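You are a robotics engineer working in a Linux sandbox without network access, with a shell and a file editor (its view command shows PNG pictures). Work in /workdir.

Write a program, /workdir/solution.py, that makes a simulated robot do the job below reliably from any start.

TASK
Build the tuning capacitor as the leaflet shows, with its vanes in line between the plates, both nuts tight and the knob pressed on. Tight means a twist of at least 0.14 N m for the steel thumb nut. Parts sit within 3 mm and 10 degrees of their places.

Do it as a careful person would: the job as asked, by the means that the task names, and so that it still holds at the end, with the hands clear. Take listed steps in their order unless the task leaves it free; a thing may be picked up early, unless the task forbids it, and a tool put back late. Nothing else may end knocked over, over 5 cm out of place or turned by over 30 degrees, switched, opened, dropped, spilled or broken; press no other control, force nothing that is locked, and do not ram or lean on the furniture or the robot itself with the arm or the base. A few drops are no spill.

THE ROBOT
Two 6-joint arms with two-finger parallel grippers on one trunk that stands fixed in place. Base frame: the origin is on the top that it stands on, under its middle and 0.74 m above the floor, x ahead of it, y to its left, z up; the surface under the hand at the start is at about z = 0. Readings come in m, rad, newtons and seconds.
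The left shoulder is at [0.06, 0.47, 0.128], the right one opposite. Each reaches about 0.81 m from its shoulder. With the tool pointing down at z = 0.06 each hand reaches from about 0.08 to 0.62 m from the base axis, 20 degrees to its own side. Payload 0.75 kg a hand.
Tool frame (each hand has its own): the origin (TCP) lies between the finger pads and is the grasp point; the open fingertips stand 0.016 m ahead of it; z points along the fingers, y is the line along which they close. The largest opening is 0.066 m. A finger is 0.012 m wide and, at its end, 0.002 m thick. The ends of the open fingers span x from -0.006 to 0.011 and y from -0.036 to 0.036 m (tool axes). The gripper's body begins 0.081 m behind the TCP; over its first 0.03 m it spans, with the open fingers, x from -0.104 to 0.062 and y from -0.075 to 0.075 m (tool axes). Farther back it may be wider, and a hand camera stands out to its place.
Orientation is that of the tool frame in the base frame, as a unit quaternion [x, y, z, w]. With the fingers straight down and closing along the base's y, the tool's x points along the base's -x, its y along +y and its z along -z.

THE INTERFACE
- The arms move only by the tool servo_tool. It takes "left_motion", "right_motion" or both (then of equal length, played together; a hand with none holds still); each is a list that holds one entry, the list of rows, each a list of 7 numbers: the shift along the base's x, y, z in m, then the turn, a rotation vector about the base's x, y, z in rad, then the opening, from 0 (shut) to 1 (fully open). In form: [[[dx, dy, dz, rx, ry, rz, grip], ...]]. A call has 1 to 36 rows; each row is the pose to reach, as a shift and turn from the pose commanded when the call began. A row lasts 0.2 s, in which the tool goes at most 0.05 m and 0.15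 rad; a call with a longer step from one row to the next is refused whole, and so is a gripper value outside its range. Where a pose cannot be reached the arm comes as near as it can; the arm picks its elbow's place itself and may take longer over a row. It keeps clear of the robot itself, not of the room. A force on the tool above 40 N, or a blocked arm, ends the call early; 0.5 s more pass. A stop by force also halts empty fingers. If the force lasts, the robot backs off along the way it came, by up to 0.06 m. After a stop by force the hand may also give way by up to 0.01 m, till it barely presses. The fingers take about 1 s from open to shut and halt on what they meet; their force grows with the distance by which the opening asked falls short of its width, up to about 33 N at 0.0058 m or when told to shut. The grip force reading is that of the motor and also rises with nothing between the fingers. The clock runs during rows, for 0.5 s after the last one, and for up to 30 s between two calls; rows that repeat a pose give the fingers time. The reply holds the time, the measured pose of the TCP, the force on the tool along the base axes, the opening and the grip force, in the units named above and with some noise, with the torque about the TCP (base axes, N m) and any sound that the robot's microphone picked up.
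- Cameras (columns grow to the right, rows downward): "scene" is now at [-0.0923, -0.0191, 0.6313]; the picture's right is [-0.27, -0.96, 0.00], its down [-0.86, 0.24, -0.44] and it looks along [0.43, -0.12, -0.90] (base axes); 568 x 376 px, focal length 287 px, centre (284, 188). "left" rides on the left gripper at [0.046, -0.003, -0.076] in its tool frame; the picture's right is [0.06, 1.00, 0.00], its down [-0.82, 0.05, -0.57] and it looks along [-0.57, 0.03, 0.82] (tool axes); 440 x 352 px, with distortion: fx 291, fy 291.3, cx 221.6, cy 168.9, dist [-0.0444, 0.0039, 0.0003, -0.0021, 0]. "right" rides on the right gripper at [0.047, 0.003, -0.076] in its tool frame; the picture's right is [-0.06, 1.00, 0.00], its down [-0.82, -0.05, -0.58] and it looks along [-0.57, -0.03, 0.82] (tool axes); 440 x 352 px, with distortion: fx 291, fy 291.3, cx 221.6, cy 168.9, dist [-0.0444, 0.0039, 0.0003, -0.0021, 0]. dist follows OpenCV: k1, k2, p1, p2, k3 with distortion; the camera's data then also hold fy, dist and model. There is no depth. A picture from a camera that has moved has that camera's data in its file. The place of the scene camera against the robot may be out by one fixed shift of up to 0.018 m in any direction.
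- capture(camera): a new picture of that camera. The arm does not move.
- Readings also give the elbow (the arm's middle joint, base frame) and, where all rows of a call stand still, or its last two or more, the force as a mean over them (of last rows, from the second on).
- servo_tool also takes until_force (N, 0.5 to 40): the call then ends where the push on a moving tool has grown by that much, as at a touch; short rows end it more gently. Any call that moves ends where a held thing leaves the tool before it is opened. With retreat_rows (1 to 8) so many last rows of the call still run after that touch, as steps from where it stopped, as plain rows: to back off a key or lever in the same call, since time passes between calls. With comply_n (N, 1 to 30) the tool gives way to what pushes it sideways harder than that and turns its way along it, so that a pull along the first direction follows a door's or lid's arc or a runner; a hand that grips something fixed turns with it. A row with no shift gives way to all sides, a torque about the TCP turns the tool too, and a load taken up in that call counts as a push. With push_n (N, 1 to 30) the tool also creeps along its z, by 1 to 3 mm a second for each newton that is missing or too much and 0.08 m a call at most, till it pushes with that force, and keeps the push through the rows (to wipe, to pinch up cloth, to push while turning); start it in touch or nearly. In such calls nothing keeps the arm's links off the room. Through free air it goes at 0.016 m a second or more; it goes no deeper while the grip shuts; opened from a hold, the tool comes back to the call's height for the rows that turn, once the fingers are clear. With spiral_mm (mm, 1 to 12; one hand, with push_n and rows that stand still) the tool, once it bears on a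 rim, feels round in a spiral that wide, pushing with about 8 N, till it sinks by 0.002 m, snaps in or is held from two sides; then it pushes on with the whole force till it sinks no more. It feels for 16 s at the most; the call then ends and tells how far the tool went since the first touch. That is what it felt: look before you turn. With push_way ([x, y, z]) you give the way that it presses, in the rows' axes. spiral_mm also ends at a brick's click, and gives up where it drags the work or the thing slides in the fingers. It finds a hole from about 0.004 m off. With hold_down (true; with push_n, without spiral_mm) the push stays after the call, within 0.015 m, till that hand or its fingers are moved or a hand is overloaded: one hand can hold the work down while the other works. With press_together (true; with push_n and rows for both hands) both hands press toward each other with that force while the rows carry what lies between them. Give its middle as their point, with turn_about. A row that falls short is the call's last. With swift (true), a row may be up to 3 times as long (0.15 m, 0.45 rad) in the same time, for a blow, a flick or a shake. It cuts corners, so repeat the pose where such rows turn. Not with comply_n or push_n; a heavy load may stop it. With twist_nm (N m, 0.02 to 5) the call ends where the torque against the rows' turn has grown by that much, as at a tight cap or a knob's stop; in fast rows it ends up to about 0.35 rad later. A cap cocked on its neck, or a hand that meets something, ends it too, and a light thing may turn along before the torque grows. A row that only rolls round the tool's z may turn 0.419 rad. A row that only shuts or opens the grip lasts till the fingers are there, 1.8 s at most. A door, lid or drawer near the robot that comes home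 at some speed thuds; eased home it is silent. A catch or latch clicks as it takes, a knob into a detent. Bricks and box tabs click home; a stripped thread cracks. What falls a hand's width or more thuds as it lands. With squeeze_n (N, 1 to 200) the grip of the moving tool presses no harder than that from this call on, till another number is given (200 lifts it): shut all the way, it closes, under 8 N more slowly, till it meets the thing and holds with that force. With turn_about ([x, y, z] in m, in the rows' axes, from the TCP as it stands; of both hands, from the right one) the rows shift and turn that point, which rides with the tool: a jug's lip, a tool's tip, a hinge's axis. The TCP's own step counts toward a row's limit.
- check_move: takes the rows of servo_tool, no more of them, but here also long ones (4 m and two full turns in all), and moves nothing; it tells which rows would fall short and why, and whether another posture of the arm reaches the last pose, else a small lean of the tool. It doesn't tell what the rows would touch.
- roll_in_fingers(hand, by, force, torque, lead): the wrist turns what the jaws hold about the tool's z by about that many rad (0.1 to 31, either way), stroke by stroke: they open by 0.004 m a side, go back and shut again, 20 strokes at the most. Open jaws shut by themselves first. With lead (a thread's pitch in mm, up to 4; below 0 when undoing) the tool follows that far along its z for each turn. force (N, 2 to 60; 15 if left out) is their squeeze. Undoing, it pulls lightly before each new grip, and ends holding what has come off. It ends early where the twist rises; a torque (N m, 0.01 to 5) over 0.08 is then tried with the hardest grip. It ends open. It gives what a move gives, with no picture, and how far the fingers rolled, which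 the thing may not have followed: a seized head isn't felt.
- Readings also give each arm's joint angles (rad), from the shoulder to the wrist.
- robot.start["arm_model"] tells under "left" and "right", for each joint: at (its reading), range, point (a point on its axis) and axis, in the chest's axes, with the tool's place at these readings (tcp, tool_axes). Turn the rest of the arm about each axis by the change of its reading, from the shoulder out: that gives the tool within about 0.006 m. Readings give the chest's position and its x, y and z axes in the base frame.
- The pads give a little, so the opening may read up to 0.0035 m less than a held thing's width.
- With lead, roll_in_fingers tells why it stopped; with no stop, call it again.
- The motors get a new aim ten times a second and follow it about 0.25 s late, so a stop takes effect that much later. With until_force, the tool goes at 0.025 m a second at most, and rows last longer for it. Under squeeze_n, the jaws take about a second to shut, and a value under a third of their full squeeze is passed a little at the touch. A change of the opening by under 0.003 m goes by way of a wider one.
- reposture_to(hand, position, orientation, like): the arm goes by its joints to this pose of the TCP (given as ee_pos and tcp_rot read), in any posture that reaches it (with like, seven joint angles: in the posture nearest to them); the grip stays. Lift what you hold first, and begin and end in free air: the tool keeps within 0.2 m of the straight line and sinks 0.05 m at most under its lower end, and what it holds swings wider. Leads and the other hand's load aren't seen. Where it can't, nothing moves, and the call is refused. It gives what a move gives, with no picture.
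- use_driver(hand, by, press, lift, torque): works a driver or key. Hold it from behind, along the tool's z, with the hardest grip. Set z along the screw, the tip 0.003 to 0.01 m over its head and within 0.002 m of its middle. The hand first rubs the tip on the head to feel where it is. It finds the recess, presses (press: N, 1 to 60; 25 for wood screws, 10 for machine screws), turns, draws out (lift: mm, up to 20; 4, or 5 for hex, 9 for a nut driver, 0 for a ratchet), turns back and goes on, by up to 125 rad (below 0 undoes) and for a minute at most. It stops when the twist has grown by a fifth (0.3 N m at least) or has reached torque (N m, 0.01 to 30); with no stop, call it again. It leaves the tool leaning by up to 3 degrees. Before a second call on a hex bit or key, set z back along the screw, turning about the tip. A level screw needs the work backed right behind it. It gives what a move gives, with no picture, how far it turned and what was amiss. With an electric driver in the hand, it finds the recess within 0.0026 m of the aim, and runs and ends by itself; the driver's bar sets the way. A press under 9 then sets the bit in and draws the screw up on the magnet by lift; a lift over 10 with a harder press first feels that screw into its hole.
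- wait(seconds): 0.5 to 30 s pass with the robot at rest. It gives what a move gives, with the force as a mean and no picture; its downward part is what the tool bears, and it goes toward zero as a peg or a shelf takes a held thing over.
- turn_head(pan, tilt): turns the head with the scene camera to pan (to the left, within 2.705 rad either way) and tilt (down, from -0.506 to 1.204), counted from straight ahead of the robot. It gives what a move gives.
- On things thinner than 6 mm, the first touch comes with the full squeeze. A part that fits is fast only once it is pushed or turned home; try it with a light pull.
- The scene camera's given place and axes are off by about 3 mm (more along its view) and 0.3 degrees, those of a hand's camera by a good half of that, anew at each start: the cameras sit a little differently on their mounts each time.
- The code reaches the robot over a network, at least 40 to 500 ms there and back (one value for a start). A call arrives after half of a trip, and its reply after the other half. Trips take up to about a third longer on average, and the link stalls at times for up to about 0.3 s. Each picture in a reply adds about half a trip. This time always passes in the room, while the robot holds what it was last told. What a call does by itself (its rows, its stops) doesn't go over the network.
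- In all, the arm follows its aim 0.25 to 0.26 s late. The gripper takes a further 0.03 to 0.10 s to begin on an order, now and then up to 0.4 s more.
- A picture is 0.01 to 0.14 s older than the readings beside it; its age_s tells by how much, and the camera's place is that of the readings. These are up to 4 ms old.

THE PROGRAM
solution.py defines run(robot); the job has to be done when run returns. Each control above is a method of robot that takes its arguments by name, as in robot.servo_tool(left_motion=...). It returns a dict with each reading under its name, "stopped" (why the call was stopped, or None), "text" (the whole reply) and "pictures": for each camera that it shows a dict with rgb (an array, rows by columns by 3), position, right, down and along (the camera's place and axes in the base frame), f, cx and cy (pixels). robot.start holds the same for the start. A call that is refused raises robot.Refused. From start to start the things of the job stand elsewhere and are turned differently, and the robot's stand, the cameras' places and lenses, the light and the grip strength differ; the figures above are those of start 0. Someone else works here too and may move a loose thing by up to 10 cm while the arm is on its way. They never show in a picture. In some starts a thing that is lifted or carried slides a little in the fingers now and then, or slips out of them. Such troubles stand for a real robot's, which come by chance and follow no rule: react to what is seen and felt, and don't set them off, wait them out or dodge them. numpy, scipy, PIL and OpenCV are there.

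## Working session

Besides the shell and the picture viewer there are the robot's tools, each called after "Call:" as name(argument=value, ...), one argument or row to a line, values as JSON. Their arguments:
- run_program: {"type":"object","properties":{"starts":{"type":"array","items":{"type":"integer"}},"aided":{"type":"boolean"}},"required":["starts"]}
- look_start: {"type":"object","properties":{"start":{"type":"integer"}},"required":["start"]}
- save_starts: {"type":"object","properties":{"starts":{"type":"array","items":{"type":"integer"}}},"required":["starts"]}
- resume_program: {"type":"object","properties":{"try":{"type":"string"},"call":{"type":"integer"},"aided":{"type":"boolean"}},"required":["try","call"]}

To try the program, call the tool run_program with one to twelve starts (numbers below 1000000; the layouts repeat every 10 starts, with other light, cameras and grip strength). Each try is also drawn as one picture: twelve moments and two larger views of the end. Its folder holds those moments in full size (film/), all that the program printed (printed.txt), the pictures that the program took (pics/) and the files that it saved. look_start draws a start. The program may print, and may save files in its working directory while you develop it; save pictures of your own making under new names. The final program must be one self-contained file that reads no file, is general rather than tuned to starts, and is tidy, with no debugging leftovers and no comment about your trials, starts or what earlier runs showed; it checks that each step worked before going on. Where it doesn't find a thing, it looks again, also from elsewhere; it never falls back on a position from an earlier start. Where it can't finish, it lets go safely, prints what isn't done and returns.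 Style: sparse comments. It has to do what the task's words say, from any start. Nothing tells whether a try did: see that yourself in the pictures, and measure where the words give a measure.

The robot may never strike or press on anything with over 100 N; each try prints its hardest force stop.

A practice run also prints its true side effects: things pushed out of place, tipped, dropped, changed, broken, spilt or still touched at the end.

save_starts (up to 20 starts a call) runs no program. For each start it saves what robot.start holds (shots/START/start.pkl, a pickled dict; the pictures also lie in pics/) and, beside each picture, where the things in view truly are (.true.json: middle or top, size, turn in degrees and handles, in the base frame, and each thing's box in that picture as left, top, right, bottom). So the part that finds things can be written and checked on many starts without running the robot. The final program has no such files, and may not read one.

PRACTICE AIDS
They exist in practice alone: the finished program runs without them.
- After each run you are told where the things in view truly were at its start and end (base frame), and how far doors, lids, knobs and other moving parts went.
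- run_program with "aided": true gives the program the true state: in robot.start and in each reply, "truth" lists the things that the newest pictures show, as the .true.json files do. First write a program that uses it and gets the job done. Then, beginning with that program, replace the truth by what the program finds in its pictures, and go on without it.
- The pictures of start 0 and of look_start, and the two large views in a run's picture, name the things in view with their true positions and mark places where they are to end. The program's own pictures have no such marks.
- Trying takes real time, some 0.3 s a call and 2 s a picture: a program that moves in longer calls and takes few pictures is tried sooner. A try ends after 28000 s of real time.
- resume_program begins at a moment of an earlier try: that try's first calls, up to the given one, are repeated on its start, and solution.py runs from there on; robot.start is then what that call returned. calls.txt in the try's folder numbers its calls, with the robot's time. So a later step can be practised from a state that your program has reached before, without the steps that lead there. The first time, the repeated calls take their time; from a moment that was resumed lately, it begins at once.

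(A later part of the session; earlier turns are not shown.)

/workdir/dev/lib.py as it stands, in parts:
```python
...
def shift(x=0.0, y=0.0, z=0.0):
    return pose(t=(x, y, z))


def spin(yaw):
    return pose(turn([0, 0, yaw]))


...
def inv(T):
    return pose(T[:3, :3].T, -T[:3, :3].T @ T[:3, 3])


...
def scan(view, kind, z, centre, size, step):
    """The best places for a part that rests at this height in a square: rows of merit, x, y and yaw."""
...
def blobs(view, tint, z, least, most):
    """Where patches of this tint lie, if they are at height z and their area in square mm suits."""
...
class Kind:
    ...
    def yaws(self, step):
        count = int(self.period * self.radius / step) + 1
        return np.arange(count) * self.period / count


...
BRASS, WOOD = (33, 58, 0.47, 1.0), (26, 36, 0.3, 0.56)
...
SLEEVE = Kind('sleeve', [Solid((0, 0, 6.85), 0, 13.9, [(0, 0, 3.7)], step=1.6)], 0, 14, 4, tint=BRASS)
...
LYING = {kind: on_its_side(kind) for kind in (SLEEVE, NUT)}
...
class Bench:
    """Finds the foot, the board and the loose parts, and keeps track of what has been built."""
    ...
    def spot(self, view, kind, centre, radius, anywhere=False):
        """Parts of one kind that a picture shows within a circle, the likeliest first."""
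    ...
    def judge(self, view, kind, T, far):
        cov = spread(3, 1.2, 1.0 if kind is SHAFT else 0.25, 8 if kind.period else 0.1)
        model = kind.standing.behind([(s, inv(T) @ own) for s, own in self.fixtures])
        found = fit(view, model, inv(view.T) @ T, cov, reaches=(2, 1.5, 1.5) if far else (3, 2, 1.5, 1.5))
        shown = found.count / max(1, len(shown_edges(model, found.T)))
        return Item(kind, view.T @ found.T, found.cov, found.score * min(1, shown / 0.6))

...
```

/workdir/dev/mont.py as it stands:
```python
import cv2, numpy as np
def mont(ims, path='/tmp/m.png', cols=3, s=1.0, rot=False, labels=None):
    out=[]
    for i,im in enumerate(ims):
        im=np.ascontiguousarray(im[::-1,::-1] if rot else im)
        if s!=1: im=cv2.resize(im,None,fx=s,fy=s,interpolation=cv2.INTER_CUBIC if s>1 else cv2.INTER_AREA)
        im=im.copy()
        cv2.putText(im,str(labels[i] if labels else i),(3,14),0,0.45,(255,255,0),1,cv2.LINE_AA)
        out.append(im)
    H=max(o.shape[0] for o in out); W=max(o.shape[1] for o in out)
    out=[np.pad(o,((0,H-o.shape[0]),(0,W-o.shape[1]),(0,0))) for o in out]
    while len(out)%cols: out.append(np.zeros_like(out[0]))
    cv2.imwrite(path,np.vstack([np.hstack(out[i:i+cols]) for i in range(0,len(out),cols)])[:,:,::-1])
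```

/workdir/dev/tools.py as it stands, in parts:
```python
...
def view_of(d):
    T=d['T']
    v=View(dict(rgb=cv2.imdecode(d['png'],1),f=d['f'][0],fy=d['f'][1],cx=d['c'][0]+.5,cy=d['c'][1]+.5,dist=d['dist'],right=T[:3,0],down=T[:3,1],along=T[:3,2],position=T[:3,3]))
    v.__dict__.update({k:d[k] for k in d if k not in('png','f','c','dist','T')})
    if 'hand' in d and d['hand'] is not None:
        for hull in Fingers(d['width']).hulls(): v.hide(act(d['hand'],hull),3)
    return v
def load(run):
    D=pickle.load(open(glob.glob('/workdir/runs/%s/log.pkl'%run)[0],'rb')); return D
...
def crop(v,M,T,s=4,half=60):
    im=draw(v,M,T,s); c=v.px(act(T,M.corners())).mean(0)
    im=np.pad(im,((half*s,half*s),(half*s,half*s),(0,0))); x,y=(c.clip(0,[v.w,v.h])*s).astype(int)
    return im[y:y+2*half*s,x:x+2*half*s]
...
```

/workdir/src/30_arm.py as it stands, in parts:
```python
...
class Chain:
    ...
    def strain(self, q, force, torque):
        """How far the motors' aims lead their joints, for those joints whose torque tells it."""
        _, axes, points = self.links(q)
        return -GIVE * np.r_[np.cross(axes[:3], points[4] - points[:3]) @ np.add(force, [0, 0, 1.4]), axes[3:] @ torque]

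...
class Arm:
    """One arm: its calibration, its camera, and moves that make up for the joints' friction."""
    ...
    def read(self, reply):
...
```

View /tmp/m.png

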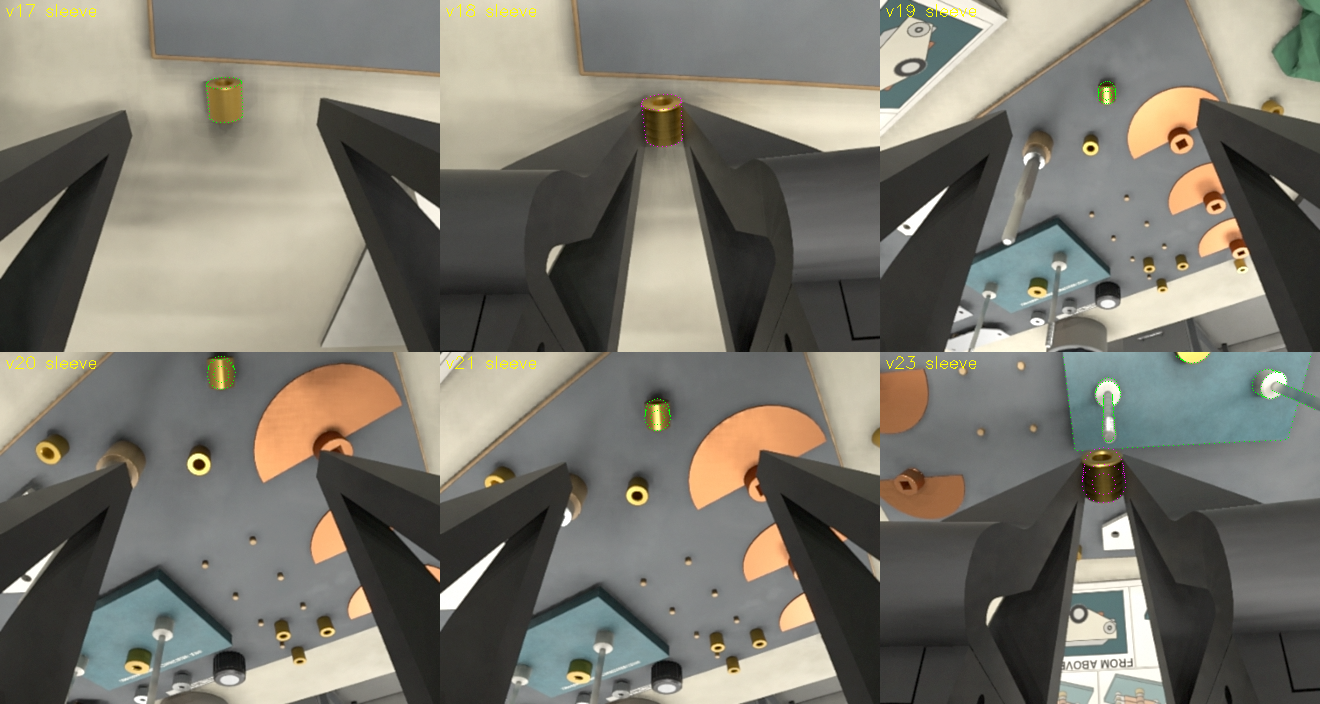

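```bash
cd /workdir && python3 - <<'EOF'
exec(open('/workdir/dev/tools.py').read())
D=load('009_start1')
b=Bench.__new__(Bench); b.fixtures=[]
ims=[]
for i in (19,20,21):
    v=view_of(D['views'][i]); 
    for form in (SLEEVE,LYING[SLEEVE]):
        rows=scan(v,form,.009,np.array([.3425,-.2715]),.024,.001)
        its=[b.judge(v,form,shift(x,y,.009)@spin(yaw),False) for m,x,y,yaw in rows]
        print(i,form.name,rows*[1,1e3,1e3,57.3],[round(float(t.score),2) for t in its],len(form.yaws(.0016)))
        t=max(its,key=lambda t:t.score); ims.append(crop(v,form.standing,inv(v.T)@t.T,6,22))
cv2.imwrite('/tmp/m.png',np.hstack(ims)[...,::-1])
EOF
grep -v '^$' runs/009_start9/printed.txt | grep -v -E "check|cal v.*True|refine" | sed -n '/STEP plate/,$p' | grep -v -E "^  File|^    [a-z~]|\^\^" | sed -E 's/ at \[[^]]*\]//' | cut -c1-130 | head -90
```

```text
19 sleeve [[   0.6  342.5 -271.5    0. ]] [0.75] 1
19 lying sleeve [[   0.59  342.5  -271.5   151.59]
 [   0.42  333.5  -281.5    47.37]
 [   0.33  347.5  -259.5    66.32]] [0.96, 0.53, 0.39] 19
20 sleeve [[   0.5   343.5  -271.5     0.  ]
 [   0.23  354.5  -279.5     0.  ]
 [   0.2   355.5  -271.5     0.  ]] [0.46, 0.11, 0.13] 1
20 lying sleeve [[   0.59  342.5  -271.5   151.59]
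 [   0.3   353.5  -279.5    56.85]] [0.75, 0.4] 19
21 sleeve [[   0.56  342.5  -271.5     0.  ]] [0.56] 1
21 lying sleeve [[   0.57  342.5  -271.5   151.59]] [0.95] 19
[68 159s] STEP plate
[73 170s]   approach v23 left [ 87.72 145.45  19.36] ('plate', np.float32(1.0), array([ 88.84, 145.4 ,  18.22]), 0)
[80 180s]    settle n=0 miss 0.68 dz 1.1
[83 185s]    settle n=2 miss 0.62 dz 0.4
[84 187s]    jaws 41.8 force 32.8
[85 187s]   held v26 0.95 w41.8 by [ 0.84  0.22 -0.08  0.49  1.21 -3.04] in foot [-97.65 209.2    9.36]
[96 199s]   held v27 0.82 w41.8 by [0.18 0.03 0.04 0.48 0.21 1.24] in foot [ 37.44  11.21 146.95]
[98 202s]   held v28 0.84 w41.8 by [-0.02  0.03 -0.   -0.73  0.36 -1.44] in foot [ 11.53  -1.11 125.89]
[98 202s]   hover left end 36.0 yaw -90 q [ 1.26  0.52  1.08  0.08  1.43 -0.26]
[105 214s]    settle n=7 miss 1.95 dz -0.6
[106 216s]    move z 137.0 miss [  0.73  -0.6    6.95 -12.2   -2.41   3.19] F [  5.6 -12.8  17.4]
[107 216s]   held v29 0.77 w41.8 by [ 0.02 -0.12  0.09  2.36  8.24  2.85] in foot [ 14.42  -0.78 114.55]
[108 218s]    move z 140.2 miss [ 1.22  0.84 -0.66  6.25  1.44  0.8 ] F [ 0.7  3.9 -6.9]
[109 218s]   held v30 0.86 w41.8 by [ 0.02  0.02  0.03  1.01  4.49 -0.28] in foot [ 12.17   1.32 117.65]
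[113 226s]    settle n=4 miss 0.37 dz 1.3
[114 228s]    move z 137.0 miss [  0.71  -1.31   7.27 -17.79  -4.36   1.55] F [  4.9 -12.3  18. ]
[115 228s]   held v31 0.83 w41.8 by [ 0.22 -0.06  0.21  2.19 16.62 -0.15] in foot [ 12.07  -3.34 114.53]
[116 230s]    move z 137.4 miss [ 0.44 -1.44 -2.94  2.42  4.39  2.46] F [  5.8 -21.8   2.6]
[117 230s]   held v32 0.83 w41.8 by [ 0.03  0.01  0.02  1.99 -0.17 -0.62] in foot [ 11.32  -0.98 114.64]
[121 238s]    settle n=4 miss 0.27 dz 0.3
[122 240s]    move z 131.8 miss [  0.5   -0.47   2.4  -10.44  -3.05   1.28] F [ 1.4 -4.8  4.8]
[123 240s]   held v33 0.73 w41.8 by [-0.03  0.03  0.    2.09 -1.65 -2.06] in foot [ 10.4   -0.59 109.65]
[124 242s]    move z 122.6 miss [  0.85  -0.36   5.11 -14.36  -4.2   -1.29] F [ 1.9 -3.3  6.7]
[125 242s]   held v34 0.76 w41.8 by [-0.05 -0.02  0.06  2.86  5.01  2.11] in foot [10.55 -0.2  99.93]
[126 245s]    move z 124.8 miss [-0.58  0.75 -1.   -1.4  -1.22 -4.48] F [-5.9 16.3 -6.7]
[127 245s]   held v35 0.82 w41.8 by [ 0.01 -0.    0.    1.81  1.09 -0.96] in foot [ 10.58   0.66 102.91]
[128 248s]    move z 116.4 miss [ 0.59 -0.44  2.62 -6.36 -3.29  2.66] F [ 2.1 -4.6  5.7]
[129 248s]   held v36 0.85 w41.8 by [-0.04  0.01 -0.01  2.14 -0.94 -0.19] in foot [11.56  0.58 94.15]
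[130 251s]    move z 106.5 miss [  0.17  -0.72   4.66 -14.05  -4.32  -2.66] F [ 1.4 -3.1  5.7]
[131 251s]   held v37 0.80 w41.8 by [ 0.04 -0.01 -0.02  1.37 -0.23 -0.8 ] in foot [11.06  0.46 84.52]
[132 253s]    move z 113.9 miss [ 0.36  0.38  3.2  -3.73 -4.14 -2.1 ] F [-5.8 18.6 -3.6]
[133 253s]   held v38 0.85 w41.8 by [-0.06  0.03 -0.02  2.21  0.88 -0.33] in foot [11.6   0.27 91.57]
[134 256s]    move z 102.7 miss [ -0.26  -0.07   4.05 -12.64  -1.7   -0.86] F [ 0.5 -0.8  3.6]
[135 256s]   held v39 0.78 w41.8 by [ 0.09 -0.03  0.01  0.91 -0.51 -0.01] in foot [10.73  0.14 80.56]
[136 258s]    move z 108.0 miss [-0.41  0.6   1.35 -4.62  0.28 -0.46] F [-5.1 15.7 -4.3]
[137 258s]   held v40 0.81 w41.8 by [-0.05  0.02 -0.01  1.31  0.45  0.14] in foot [10.53  0.39 85.81]
[138 261s]    move z 99.2 miss [ -0.39   0.6    4.54 -10.11  -1.65  -1.05] F [ 2.1 -4.   5.2]
[139 261s]   held v41 0.76 w41.8 by [ 0.05 -0.01  0.01  0.04 -0.53 -0.3 ] in foot [10.77  0.74 76.92]
[140 263s]    move z 103.8 miss [-0.47  0.28  0.92 -7.74 -0.54 -1.37] F [-4.2 15.9 -3.7]
[141 263s]   held v42 0.78 w41.8 by [-0.04  0.    0.01  0.4   0.09  0.1 ] in foot [10.8   0.22 81.76]
[142 266s]    move z 96.4 miss [ -0.45   0.35   5.52 -13.97  -2.06   0.88] F [-0.2 -3.4  7.4]
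[143 266s]   held v43 0.77 w41.8 by [ 0.05 -0.03  0.02 -0.13 -0.41 -0.09] in foot [11.44 -0.02 74.27]
[144 268s]    move z 101.3 miss [ 0.04  0.88  0.75 -3.91 -4.31  0.55] F [-4.5 17.  -4.6]
[145 268s]   held v44 0.78 w41.8 by [-0.02  0.02  0.01  0.07  0.34  0.05] in foot [11.04  0.6  79.05]
[146 271s]    move z 93.5 miss [ 0.49 -0.42  4.95 -8.47 -3.85  1.08] F [ 2.2 -2.5  5.6]
[147 271s]   held v45 0.79 w41.8 by [ 0.02 -0.02  0.01  0.1  -0.08 -0.11] in foot [10.73 -0.46 71.12]
[148 274s]    move z 95.5 miss [-0.67  0.54 -1.55 -1.64 -1.72  1.2 ] F [-4.8 15.5 -4.3]
[149 274s]   held v46 0.76 w41.8 by [-0.01  0.    0.01 -0.14 -0.15 -0.28] in foot [10.53  0.41 73.18]
[150 276s]    move z 85.9 miss [-0.91  0.01  0.83 -8.42 -3.85  1.93] F [ 1.9 -8.1  4.2]
[151 276s]   held v47 0.77 w41.8 by [-0.   -0.01 -0.    0.36  0.31  0.26] in foot [10.25  0.91 63.64]
[152 279s]    move z 78.1 miss [ -0.73  -0.02   4.97 -10.01  -1.99   2.74] F [-0.2  0.6  4.2]
[153 279s]   held v48 0.85 w41.8 by [-0.01 -0.01  0.01  0.56  0.11  0.62] in foot [10.24  0.78 56.08]
[154 281s]    move z 84.2 miss [-0.48 -0.17  2.02 -7.87  0.52 -1.34] F [-6.1 17.7 -2.7]
[155 281s]   held v49 0.78 w41.8 by [ 0.02  0.01  0.    0.01 -0.1  -0.75] in foot [10.65 -0.54 62.08]
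[156 284s]    move z 74.3 miss [ 0.69  0.54  4.19 -9.51 -5.93 -1.87] F [ 1.3 -1.8  5.7]
[157 284s]   held v50 0.77 w41.8 by [ 0.01 -0.01 -0.01 -0.22  0.72  0.63] in foot [11.37 -0.49 51.92]
[158 287s]    move z 76.2 miss [-0.69  0.85 -1.7   2.3   3.61  3.09] F [-2.1  8.7 -2.5]
[159 287s]   held v51 0.81 w41.8 by [-0.02  0.   -0.01  0.12 -0.34  0.06] in foot [10.38  1.08 54.05]
[160 290s]    move z 68.7 miss [-1.37 -0.33  2.78 -8.72  0.47 -0.94] F [ 0.3 -6.5  4.4]
[161 290s]   held v52 0.70 w41.8 by [-0.07  0.01 -0.03  1.07  0.09 -0.28] in foot [11.09  0.82 46.76]
[162 293s]    move z 62.6 miss [ -0.91  -0.41   4.12 -16.87  -1.34   0.35] F [-0.1 -0.8  4.9]
[163 293s]   held v53 0.77 w41.8 by [ 0.05 -0.02 -0.01 -0.4   0.84  0.  ] in foot [11.67  0.93 40.67]
[164 295s]    move z 67.1 miss [-0.03  1.22  0.17 -5.54 -2.12  3.72] F [-4.6 14.4 -3. ]
[165 295s]   held v54 0.75 w41.8 by [-0.02  0.03 -0.01  0.58 -0.24 -0.45] in foot [10.84  1.08 44.94]
[166 298s]    move z 64.1 miss [ 2.17  0.97  5.66 -7.07 -6.96  0.03] F [-3.1 13.3  5. ]
[167 298s]   held v55 0.73 w41.8 by [ 0.03 -0.04 -0.02  0.15 -0.82  0.45] in foot [11.71 -0.38 41.69]
[168 300s]    move z 66.0 miss [-0.47 -0.02 -1.54 -2.6  -0.28  0.85] F [-1.7  7.7 -6.4]
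[169 300s]   held v56 0.78 w41.8 by [ 0.01  0.03 -0.   -0.48  0.55 -0.23] in foot [10.69 -0.22 43.9 ]
[170 303s]    move z 63.9 miss [-0.68  1.25  5.55 -3.4   2.74 -2.17] F [-5.  16.1  3.6]
[171 303s]   held v57 0.70 w41.8 by [ 0.02 -0.04 -0.02 -0.61  0.38  0.53] in foot [11.61 -0.25 41.9 ]
[172 305s]    move z 65.1 miss [ 0.04  0.94 -2.34  6.39  2.52 -0.6 ] F [ 1.1  1.3 -8.6]
[173 305s]   held v58 0.71 w41.8 by [-0.04  0.01 -0.02 -0.68  1.    0.82] in foot [11.11  0.85 42.84]
[174 307s]    move z 60.2 miss [ 0.89 -1.79  1.96 -5.9  -3.42  1.1 ] F [  6.4 -12.2   2.6]
[175 307s]   held v59 0.82 w41.8 by [ 0.05  0.03  0.    0.23  0.63 -0.45] in foot [10.18 -0.01 38.14]
[176 309s]    jaws 48.9 force 0.0
[180 315s]   INSPECT v60 1.00 n106 [-0.02 -0.36  1.09  1.64  2.   -9.42]
[180 315s] STEP vane
[185 328s]   approach v61 right [  85.37 -300.83    8.98] ('vane', np.float32(0.84), array([  86.33, -300.96,    9.52]), 0)
[195 344s]    settle n=3 miss 0.83 dz -0.1
[197 348s]    settle n=1 miss 0.37 dz 1.0
[198 349s]    jaws 18.5 force 32.9
[199 349s]   held v64 0.73 w18.5 by [ 0.02 -0.24  0.12  0.43  1.49 -0.58] in foot [ -99.51 -238.17   -0.  ]
[210 361s]   held v65 0.77 w18.5 by [ 0.08 -0.01  0.04  0.15  1.23  0.09] in foot [ 12.06  10.09 142.21]
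[212 364s]   held v66 0.77 w18.5 by [0.04 0.03 0.02 0.53 0.53 0.04] in foot [-17.62   2.32 131.39]
[212 364s]   hover right end 38.0 yaw 0 q [1.3  0.24 1.48 0.   1.41 1.29]
[216 371s]    settle n=4 miss 0.37 dz 0.1
[217 373s]    move z 153.2 miss [ 1.69  1.4   4.35 10.8  -6.44 -3.48] F [ 3.2  7.7 15.8]
[218 373s]   held v67 0.63 w18.7 by [  4.01   0.24  -2.06  -7.93 348.2  -22.99] in foot [-15.39   1.39 122.57]
[219 377s]    move z 157.3 miss [-0.32 -0.97 -1.28  1.01  4.    6.68] F [ 0.9 14.3  0.3]
[220 377s]   held v68 0.67 w18.3 by [ 0.08  0.06 -0.02 -1.07  1.48 -0.65] in foot [-17.97  -1.35 126.57]
```

View /tmp/m.png

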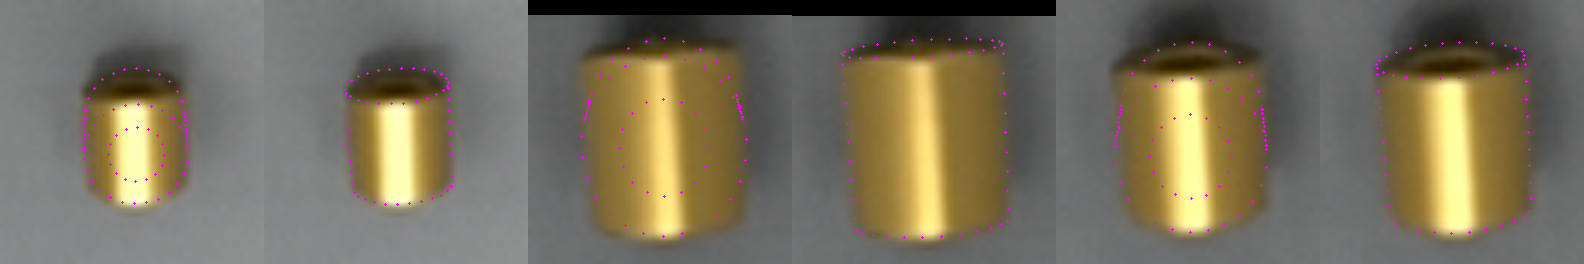

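```bash
cd /workdir && python3 - <<'EOF'
exec(open('/workdir/dev/tools.py').read())
D=load('009_start1')
b=Bench.__new__(Bench); b.fixtures=[]; b.board=shift(.22,-.064)
v=view_of(D['views'][19])
print(blobs(v,BRASS,.018,20,500)*1e3)
print([(i.kind.name,i.score,i.T[:3,3]*1e3) for i in b.spot(v,SLEEVE,np.array([.3428,-.27]),.035)])
D=load('009_start9'); st=pickle.load(open('shots/9/start.pkl','rb'))
class R: start=st
A=Arm(R,'left'); raw={r['call']:r for r in D['raw']}
for m in D['moves']:
    if 98<=m['call']<=175 and m['side']=='left':
        r=raw[m['call']]['r']; s=A.chain.strain(m['q'],r['left_wrist_force'],r['left_torque'])
        print(m['call'],'C' if m['kw'].get('contact') else ' ','step',((m['path'][-1]-m['q0'])*1e3).round().astype(int),'late',((m['q']-m['path'][-1])*1e3).round(1),'lead',((m['aim']-m['q'])*1e3).round(1)[[1,2,4]],'strain',(s*1e3).round(1)[[1,2,4]],'dz %.1f'%(m['miss'][2]*1e3))
EOF
```

```text
[[ 343.48 -272.38   18.  ]
 [ 259.45 -383.2    18.  ]
 [ 338.23 -199.83   18.  ]
 [ 310.12 -234.19   18.  ]
 [ 130.61 -286.3    18.  ]
 [ 109.39 -234.47   18.  ]
 [ 127.62 -197.94   18.  ]
 [  64.04 -295.06   18.  ]
 [  77.27 -192.03   18.  ]
 [ 159.65  -44.79   18.  ]]
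[('sleeve', np.float32(0.75), array([ 342.42, -271.66,    8.88]))]
99   step [ -6   3  20   3 -19  -7] late [ 1.   0.1  2.9 -2.5 -4.7  4.7] lead [15.9  4.4  0.1] strain [18.1  5.1 -2. ] dz -0.9
100   step [-1  0 -3  3  5 -5] late [ 0.6  0.7  1.4 -0.7  2.5  4.7] lead [-0.1 -7.3  1.8] strain [ 1.  -6.2  2.9] dz -0.9
101   step [-1 -1 -1  1 -3 -5] late [ 0.2  0.4 -0.7 -0.8 -6.4  2.7] lead [1.1 2.6 0.9] strain [ 3.   3.8 -2.9] dz 0.1
102   step [ 0  0  1  1  6 -3] late [-1.7  0.6 -0.6  3.2 -4.5 -6.3] lead [0.1 1.4 4.3] strain [ 0.8  4.6 -1.3] dz 0.0
103   step [ 2 -1  1 -3  4  6] late [-1.6  0.6 -1.   3.2  6.2 -6.3] lead [ 1.2 -0.3 -1.4] strain [ 4.  -2.   1.3] dz -0.0
104   step [ 2 -1  1 -3 -6  6] late [-1.7  0.6 -5.8  3.2  2.3 -1.3] lead [ 1.8  3.1 -5.2] strain [ 5.8 -0.8 -3.2] dz 1.5
105   step [ 2 -1  6 -3 -2  1] late [-1.5  0.6  1.1 -3.7 -4.8  0.7] lead [0.3 5.6 0.5] strain [ 1.2  6.3 -1. ] dz -0.6
106 C step [  2   3  30   4 -30  -2] late [-1.4 -9.2 -7.1  1.1  3.8  1.8] lead [25.2 13.4 -7.4] strain [46.  18.4 -5.1] dz 6.9
108 C step [ 6 -4 -5 -1 14  7] late [-2.6  3.5 -4.  -0.3  7.  -1.6] lead [-19.5  -2.3  -3.4] strain [-14.2  -5.3   2.5] dz -0.7
110   step [  4   2  -3   0 -11   3] late [-3.5  0.2 -4.2  1.6  4.6 -2.6] lead [15.9 -1.4 -6.8] strain [16.8  0.2 -3. ] dz 1.2
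111   step [ 4  0  4 -2 -5  3] late [-0.   0.3  4.2 -2.5 -4.5 -0.6] lead [-0.9  3.4 -0.5] strain [-2.6  6.3 -3.4] dz -1.4
112   step [ 0  0 -4  3  4  1] late [ 0.3 -0.4  4.2  1.6  0.4 -0.6] lead [-1.  -9.2  3.3] strain [-5.1 -6.9  3.2] dz -1.1
113   step [ 0  0 -4 -2  0  1] late [-1.  -0.1 -4.1  3.1  2.8 -0.6] lead [ 0.1 -3.5 -0.8] strain [ 1.  -6.4  3.1] dz 1.3
114 C step [  1   4  35  -3 -37   0] late [ -0.9 -11.3  -4.1   0.9  -2.9   0.5] lead [27.3 10.4 -0.7] strain [48.9 19.  -5.6] dz 7.3
116 C step [ -1 -13  10   2   5  -2] late [-1.3  9.8 -6.6  3.4  0.4  0.9] lead [-25.8  12.9   3.2] strain [-19.4   5.4   2.3] dz -2.9
118   step [  5 -11   8  -6  -2   2] late [-2.2  9.1 -4.5  0.5 -0.1  1.2] lead [-20.7   9.4  -2.8] strain [-18.4   4.8  -1.3] dz -3.3
119   step [ 2 -9  5  0  0 -1] late [-0.1  3.2  0.7  0.5 -1.4  1.2] lead [-18.2   4.5   1.6] strain [-21.6   2.1   2.2] dz -1.9
120   step [ 0 -3 -1  0  1 -1] late [-0.4  2.2  0.6  0.4  6.   1.2] lead [-17.5  -0.6  -0.6] strain [-26.   -2.1   2.8] dz -1.4
121   step [ 0 -2 -1  0 -6 -1] late [-0.3 -2.   2.5  0.4 -3.5  1.2] lead [-14.6  -0.3  -1.2] strain [-19.2   3.6  -3.1] dz 0.3
122 C step [  0   6  27   0 -31  -2] late [-0.7 -7.   4.5  0.1 -8.4  0.3] lead [23.   1.8  4.8] strain [14.4  6.2 -3.1] dz 2.4
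124 C step [  2  14  24  -2 -26  -3] late [ -1.5 -11.6   3.4   0.5  -6.7  -3.1] lead [27.6  2.9  3.1] strain [23.1  7.9 -3.1] dz 5.1
126 C step [  0   5 -22  -1  26   4] late [ 0.8 -4.  10.2 -0.3 -7.7 -3.9] lead [ 20.  -16.5  11.3] strain [ 5.7 -7.   2.7] dz -1.0
128 C step [  0   6  28  -2 -34   2] late [-0.2 -4.6 -0.7 -1.7 -1.9  2.7] lead [20.6  7.  -1.7] strain [18.1  7.3 -3.1] dz 2.6
130 C step [  1  13  26  -1 -32  -2] late [ -0.  -11.1   3.9   0.3  -7.5  -2.9] lead [27.1  2.4  3.9] strain [20.4  7.1 -3.1] dz 4.7
132 C step [  1   9 -31  -2  35   5] late [ 0.1 -6.5  0.3 -2.8  1.4 -1.5] lead [22.5 -6.6  2.2] strain [18.  -5.   2.5] dz 3.2
134 C step [  2  13  30   0 -40   2] late [ -0.3 -11.9   7.4   2.3  -8.   -1.8] lead [27.9 -1.1  4.4] strain [16.3  4.7 -0.1] dz 4.0
136 C step [  1   7 -26  -4  32   2] late [-0.2 -6.6  6.8  1.8 -4.6 -1.1] lead [ 22.6 -13.1   8.2] strain [11.  -5.4  2.8] dz 1.3
138 C step [  1  15  21  -4 -32   2] late [ -0.2 -13.2   7.6   1.6  -4.5  -1.7] lead [29.2 -1.3  0.9] strain [17.6  6.9 -3. ] dz 4.5
140 C step [  1   7 -27  -2  30   2] late [ -0.   -7.5  10.1   2.  -10.2  -2. ] lead [ 23.5 -16.4  13.8] strain [12.5 -5.1  2.3] dz 0.9
142 C step [ -1  17  14  -1 -25  -1] late [ -0.1 -15.9   9.2   2.1  -7.3   0.2] lead [31.9 -2.9  3.7] strain [26.8  8.6 -3.6] dz 5.5
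144 C step [  2   7 -28  -3  36   3] late [ 0.7 -7.1  9.8 -3.3 -7.7  1.8] lead [ 23.1 -16.1  11.3] strain [10.5 -6.2  2.9] dz 0.8
146 C step [  2  15  18   2 -28  -1] late [-0.1 -8.6 -1.6 -1.5  1.   1.3] lead [24.6  7.9 -4.6] strain [20.8  7.  -3.4] dz 5.0
148 C step [ -1   3 -18   1  25  -2] late [ 1.5 -2.8 10.1 -1.5 -9.4  2.9] lead [ 18.8 -16.4  13. ] strain [ 9.2 -5.9  3. ] dz -1.5
150 C step [ -2   9  21   2 -28  -6] late [  2.4  -7.9  11.4  -1.9 -12.7   4.6] lead [23.9 -5.1  9.1] strain [10.2  7.  -3. ] dz 0.8
152 C step [ -2  19  10   1 -20  -5] late [  1.2 -12.4   4.9   0.5  -2.7   3.8] lead [28.4  1.4 -0.9] strain [20.1  4.9 -2.8] dz 5.0
154 C step [  0   7 -26  -2  30  -2] late [-0.1 -6.7  5.2  3.2 -5.8 -2.4] lead [ 22.7 -11.5   9.4] strain [16.2 -5.5  3.1] dz 2.0
156 C step [  1  22  12  -2 -25   2] late [ -0.5 -12.5   7.9  -2.9  -6.1  -1.7] lead [28.5 -1.6  2.5] strain [22.6  6.9 -3.4] dz 4.2
158 C step [  0   1 -16   2  25   1] late [-0.1  0.3  5.2  2.7 -2.3  2.2] lead [ 15.7 -11.5   5.9] strain [ 5.6 -3.2  0. ] dz -1.7
160 C step [ -4  10  20  -2 -33  -5] late [ 1.6 -8.6  5.8  3.2 -5.5 -0.4] lead [24.6  0.5  1.9] strain [13.9  6.9 -2.8] dz 2.8
162 C step [ -1  17   7  -5 -15   0] late [  0.6 -14.8  12.6   3.9 -14.4  -0.6] lead [30.8 -6.3 10.8] strain [21.1  5.8 -2.5] dz 4.1
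164 C step [  3   8 -31  -4  38   5] late [ -0.3  -8.2  13.9  -0.9 -11.8   3.6] lead [ 24.2 -20.2  15.4] strain [ 9.4 -5.6  2.9] dz 0.2
166 C step [ 4 22 -8 -1 -8  1] late [ -2.9 -13.1   3.6  -4.8   0.8  -1.4] lead [29.1 -9.9 -4.4] strain [35.5  1.8 -3.5] dz 5.7
168 C step [  0   0 -14   4  23  -1] late [ 0.8 -0.5  6.4  0.4 -8.5  1.4] lead [  0.1 -12.7  12.1] strain [-9.8 -6.6  2.6] dz -1.5
170 C step [ -3  17  -2   0 -11  -5] late [ -1.  -12.5   2.5   4.3   7.6  -4.3] lead [ 28.5  -8.8 -11.2] strain [33.8 -0.3 -3. ] dz 5.6
172 C step [ 3 -3 -6 -4 12  6] late [-0.9  3.9  0.8  0.8  2.1 -1.7] lead [-19.9  -7.1   1.5] strain [-24.3  -6.6   3.2] dz -2.3
174 C step [  3   0  26   1 -32   3] late [-0.   0.2 -6.6 -1.9 -0.2  1.7] lead [ 0.1 12.9 -3.4] strain [ 1.2  7.5 -3.3] dz 2.0
```

```bash
cd /workdir && grep -h INSPECT runs/009_start{0,2,9}/printed.txt | cut -c1-120; grep -v '^$' runs/009_start9/printed.txt | sed -n '/STEP vane/,$p' | grep -v -E "^  File|^    [a-z~]|\^\^|settle|refine|check" | sed -E 's/ at \[[^]]*\]//' | cut -c1-130 | tail -36; python3 - <<'EOF'
exec(open('/workdir/dev/tools.py').read())
D=load('009_start1')
b=Bench.__new__(Bench); b.fixtures=[]; b.board=shift(.22,-.064)
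v=view_of(D['views'][19]); form=LYING[SLEEVE]
rows=scan(v,form,.009,np.array([.34348,-.27238]),.024,.000975)
print(rows*[1,1e3,1e3,57.3],[round(float(b.judge(v,form,shift(x,y,.009)@spin(yaw),False).score),2) for m,x,y,yaw in rows])
EOF
```

```text
[76 155s]   INSPECT v24 0.81 n108 [-0.2   0.05 -0.27  9.53 -2.31 13.02]
[146 240s]   INSPECT v41 1.00 n106 [-0.56 -0.27  1.24 -0.44  1.28 -1.38]
[201 310s]   INSPECT v54 0.78 n78 [-0.28  0.32  1.19  2.47 13.97 -4.24]
[248 373s]   INSPECT v66 0.98 n42 [ 0.31 -0.01  0.53 -1.65  5.17 -0.  ]
[294 436s]   INSPECT v78 0.79 n44 [ 0.36  0.07 -0.22  3.76  6.6   0.  ]
[343 496s]   INSPECT v92 0.99 n106 [-0.43 -0.25  1.19  3.78  3.52 -4.3 ]
[69 138s]   INSPECT v22 0.93 n106 [  0.03   0.08   0.25  15.65  -3.37 -14.9 ]
[121 194s]   INSPECT v37 1.00 n106 [ 0.27 -0.25  0.93  0.2   0.71 -3.17]
[171 252s]   INSPECT v50 0.88 n78 [-0.36 -0.06  0.92  0.56 16.31  3.2 ]
[223 317s]   INSPECT v62 1.00 n44 [-0.51  0.01  0.58 -2.46 -5.91  0.  ]
[274 382s]   INSPECT v74 0.93 n44 [-0.37 -0.18  0.22  2.18  1.71 -0.  ]
[324 438s]   INSPECT v88 1.00 n106 [ 0.42  0.73  0.53  0.9  -0.36 -0.55]
[68 159s]   INSPECT v22 0.88 n106 [-0.33 -0.04 -0.39 13.67  0.99 16.14]
[180 315s]   INSPECT v60 1.00 n106 [-0.02 -0.36  1.09  1.64  2.   -9.42]
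[252 424s]   INSPECT v79 0.59 n78 [ 0.05 -0.04  0.33 -7.69 31.46  0.21]
[219 377s]    move z 157.3 miss [-0.32 -0.97 -1.28  1.01  4.    6.68] F [ 0.9 14.3  0.3]
[220 377s]   held v68 0.67 w18.3 by [ 0.08  0.06 -0.02 -1.07  1.48 -0.65] in foot [-17.97  -1.35 126.57]
[220 377s]   cal v68 True 0.92 n143 cost 4.2 top moved [ 0.16 -0.27  0.05]
[225 386s]    move z 154.1 miss [  2.21   2.57   6.49  12.61 -16.89   1.61] F [ 0.7  8.1 17.1]
[226 386s]   held v69 0.67 w18.3 by [-0.15  0.02 -0.02 -3.34  0.23 -1.23] in foot [-12.02   2.57 123.32]
[227 388s]    move z 156.2 miss [ 0.37 -0.85 -2.34 -0.39 -4.23  0.53] F [ 0.1  0.  -9. ]
[228 388s]   held v70 0.65 w18.3 by [ 0.02  0.03  0.01 -2.74  3.95 -1.54] in foot [-16.39  -1.04 125.61]
[228 388s]   cal v70 True 0.95 n148 cost 3.0 top moved [ 0.22 -0.05  0.06]
[232 396s]    move z 147.2 miss [ 0.23 -1.35 -0.41 -2.03 -2.21 -4.49] F [0.4 2.7 4.9]
[233 396s]   held v71 0.65 w18.3 by [ 0.01  0.03  0.01 -1.97  1.57 -1.15] in foot [-16.97  -1.33 116.01]
[234 399s]    move z 125.3 miss [-0.36 -1.   -2.31 -1.92  3.27 -6.26] F [ 0.7 14.2  0.3]
[235 399s]   held v72 0.57 w18.3 by [-0.01 -0.01 -0.04 -1.41  1.26 -0.29] in foot [-17.66  -1.04  94.45]
[236 401s]    move z 116.3 miss [ 0.45 -0.99 -0.24  1.31 -0.31 -5.83] F [0.2 1.9 5.2]
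[237 401s]   held v73 0.59 w18.3 by [ 0.01  0.01 -0.04 -0.83 -0.02 -0.6 ] in foot [-16.94  -1.15  85.42]
[238 404s]    move z 113.0 miss [ 0.48  0.76  7.49 16.49 -7.33 -3.08] F [-1.1  1.3 16. ]
[239 404s]   held v74 0.61 w18.3 by [ 0.02  0.02 -0.03  0.33  0.36  0.8 ] in foot [-16.34   1.03  82.46]
[240 407s]    move z 114.9 miss [ 0.24 -0.82 -1.57 -0.94  1.    2.48] F [ -0.2 -12.   -3.3]
[241 407s]   held v75 0.63 w18.3 by [-0.01  0.01 -0.01 -0.35  0.57 -1.71] in foot [-17.    -1.21  83.96]
[241 407s]   cal v75 True 0.83 n102 cost 2.0 top moved [ 0.21 -0.09 -0.06]
[242 410s]    move z 104.3 miss [ 0.28 -0.47 -1.28  3.04  0.54 -4.96] F [ 1.1 14.4 -1.1]
[243 410s]   held v76 0.62 w18.3 by [ 0.02 -0.05 -0.03 -0.3  -0.22  2.15] in foot [-17.03  -0.66  73.32]
[244 413s]    move z 85.2 miss [-0.22 -0.98 -0.34  5.85 -0.74 -4.52] F [-0.6  3.   5.6]
[245 413s]   held v77 0.66 w18.3 by [-0.04 -0.13 -0.01 -3.45 -1.24 -3.29] in foot [-17.1   -1.11  54.28]
[246 415s]    move z 68.4 miss [-0.34 -0.99 -0.59  2.02 -4.24  1.74] F [-0.3 -2.3  2.4]
[247 415s]   held v78 0.69 w18.3 by [-0.02 -0.01 -0.01 -2.62  0.38 -1.95] in foot [-17.29  -1.16  37.48]
[248 418s]    jaws 26.5 force 0.1
[252 424s]   cal v79 True 0.91 n276 cost 0.8 top moved [-0.13 -0.01 -0.05]
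[252 424s]   INSPECT v79 0.59 n78 [ 0.05 -0.04  0.33 -7.69 31.46  0.21]
[252 424s] STEP sleeve
[257 437s]   approach v80 right [ 362.62 -312.69    9.  ] ('sleeve', np.float32(0.88), array([ 363.46, -311.92,    8.34]), 0)
[268 454s]    jaws 12.4 force 32.8
[269 454s]   held v83 0.70 w12.4 by [ 0.6   0.14  0.05  2.63 -1.81  0.  ] in foot [ 176.84 -250.28    0.14]
Traceback (most recent call last):
<run_path>.Trouble: the foot is not where it was
real 752.4269506931305 cpu 56.00940138
[[   0.64  341.53 -271.41   54.  ]
 [   0.31  346.41 -259.71   72.01]] [0.7, 0.27]
```

```bash
cd /workdir && grep -v '^$' runs/009_start9/printed.txt | sed -n '/STEP sleeve/,$p' | grep -E "check" | cut -c1-220 | head -5; grep -h check runs/009_start*/printed.txt | grep -v "every row" | cut -c1-140 | sort | uniq -c | sort -rn | head -20; python3 - <<'EOF'
exec(open('/workdir/dev/tools.py').read())
D=load('009_start9'); print(D['moves'][-1]['q'])
EOF
```

```text
[271 457s] check right hand would fall short: row 26, 27, 28, 29, 30 (row 26: joint 6 at its end (1 is at the shoulder); short 
[272 457s] check right hand would fall short: row 26, 27, 28, 29, 30 (row 26: joint 6 at its end (1 is at the shoulder); short 
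[273 457s] check right hand would fall short: row 26, 27, 28, 29, 30 (row 26: joint 6 at its end (1 is at the shoulder); short 
[274 457s] check right hand would fall short: row 26, 27, 28, 29, 30 (row 26: joint 6 at its end (1 is at the shoulder); short 
[275 457s] check right hand would fall short: row 26, 27, 28, 29, 30 (row 26: joint 6 at its end (1 is at the shoulder); short 
      1 [73 144s] check right hand would fall short: row 28, 29, 30 (row 28: joint 6 at its end (1 is at the shoulder); short by 0.017
      1 [52 138s] check right hand would fall short: row 21, 22, 23, 24, 25, 26, 27, 28, 29, 30 (row 21: joint 6 at its end (1 is at t
      1 [51 138s] check right hand would fall short: row 23, 24, 25, 26, 27, 28, 29, 30 (row 23: joint 6 at its end (1 is at the shoul
      1 [278 457s] check right hand would fall short: row 26, 27, 28, 29, 30 (row 26: joint 6 at its end (1 is at the shoulder); short 
      1 [277 457s] check right hand would fall short: row 26, 27, 28, 29, 30 (row 26: joint 6 at its end (1 is at the shoulder); short 
      1 [276 457s] check right hand would fall short: row 26, 27, 28, 29, 30 (row 26: joint 6 at its end (1 is at the shoulder); short 
      1 [275 457s] check right hand would fall short: row 26, 27, 28, 29, 30 (row 26: joint 6 at its end (1 is at the shoulder); short 
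      1 [274 457s] check right hand would fall short: row 26, 27, 28, 29, 30 (row 26: joint 6 at its end (1 is at the shoulder); short 
      1 [273 457s] check right hand would fall short: row 26, 27, 28, 29, 30 (row 26: joint 6 at its end (1 is at the shoulder); short 
      1 [272 457s] check right hand would fall short: row 26, 27, 28, 29, 30 (row 26: joint 6 at its end (1 is at the shoulder); short 
      1 [271 457s] check right hand would fall short: row 26, 27, 28, 29, 30 (row 26: joint 6 at its end (1 is at the shoulder); short 
[ 0.48 -0.04  1.81  0.    1.35 -2.15]
```

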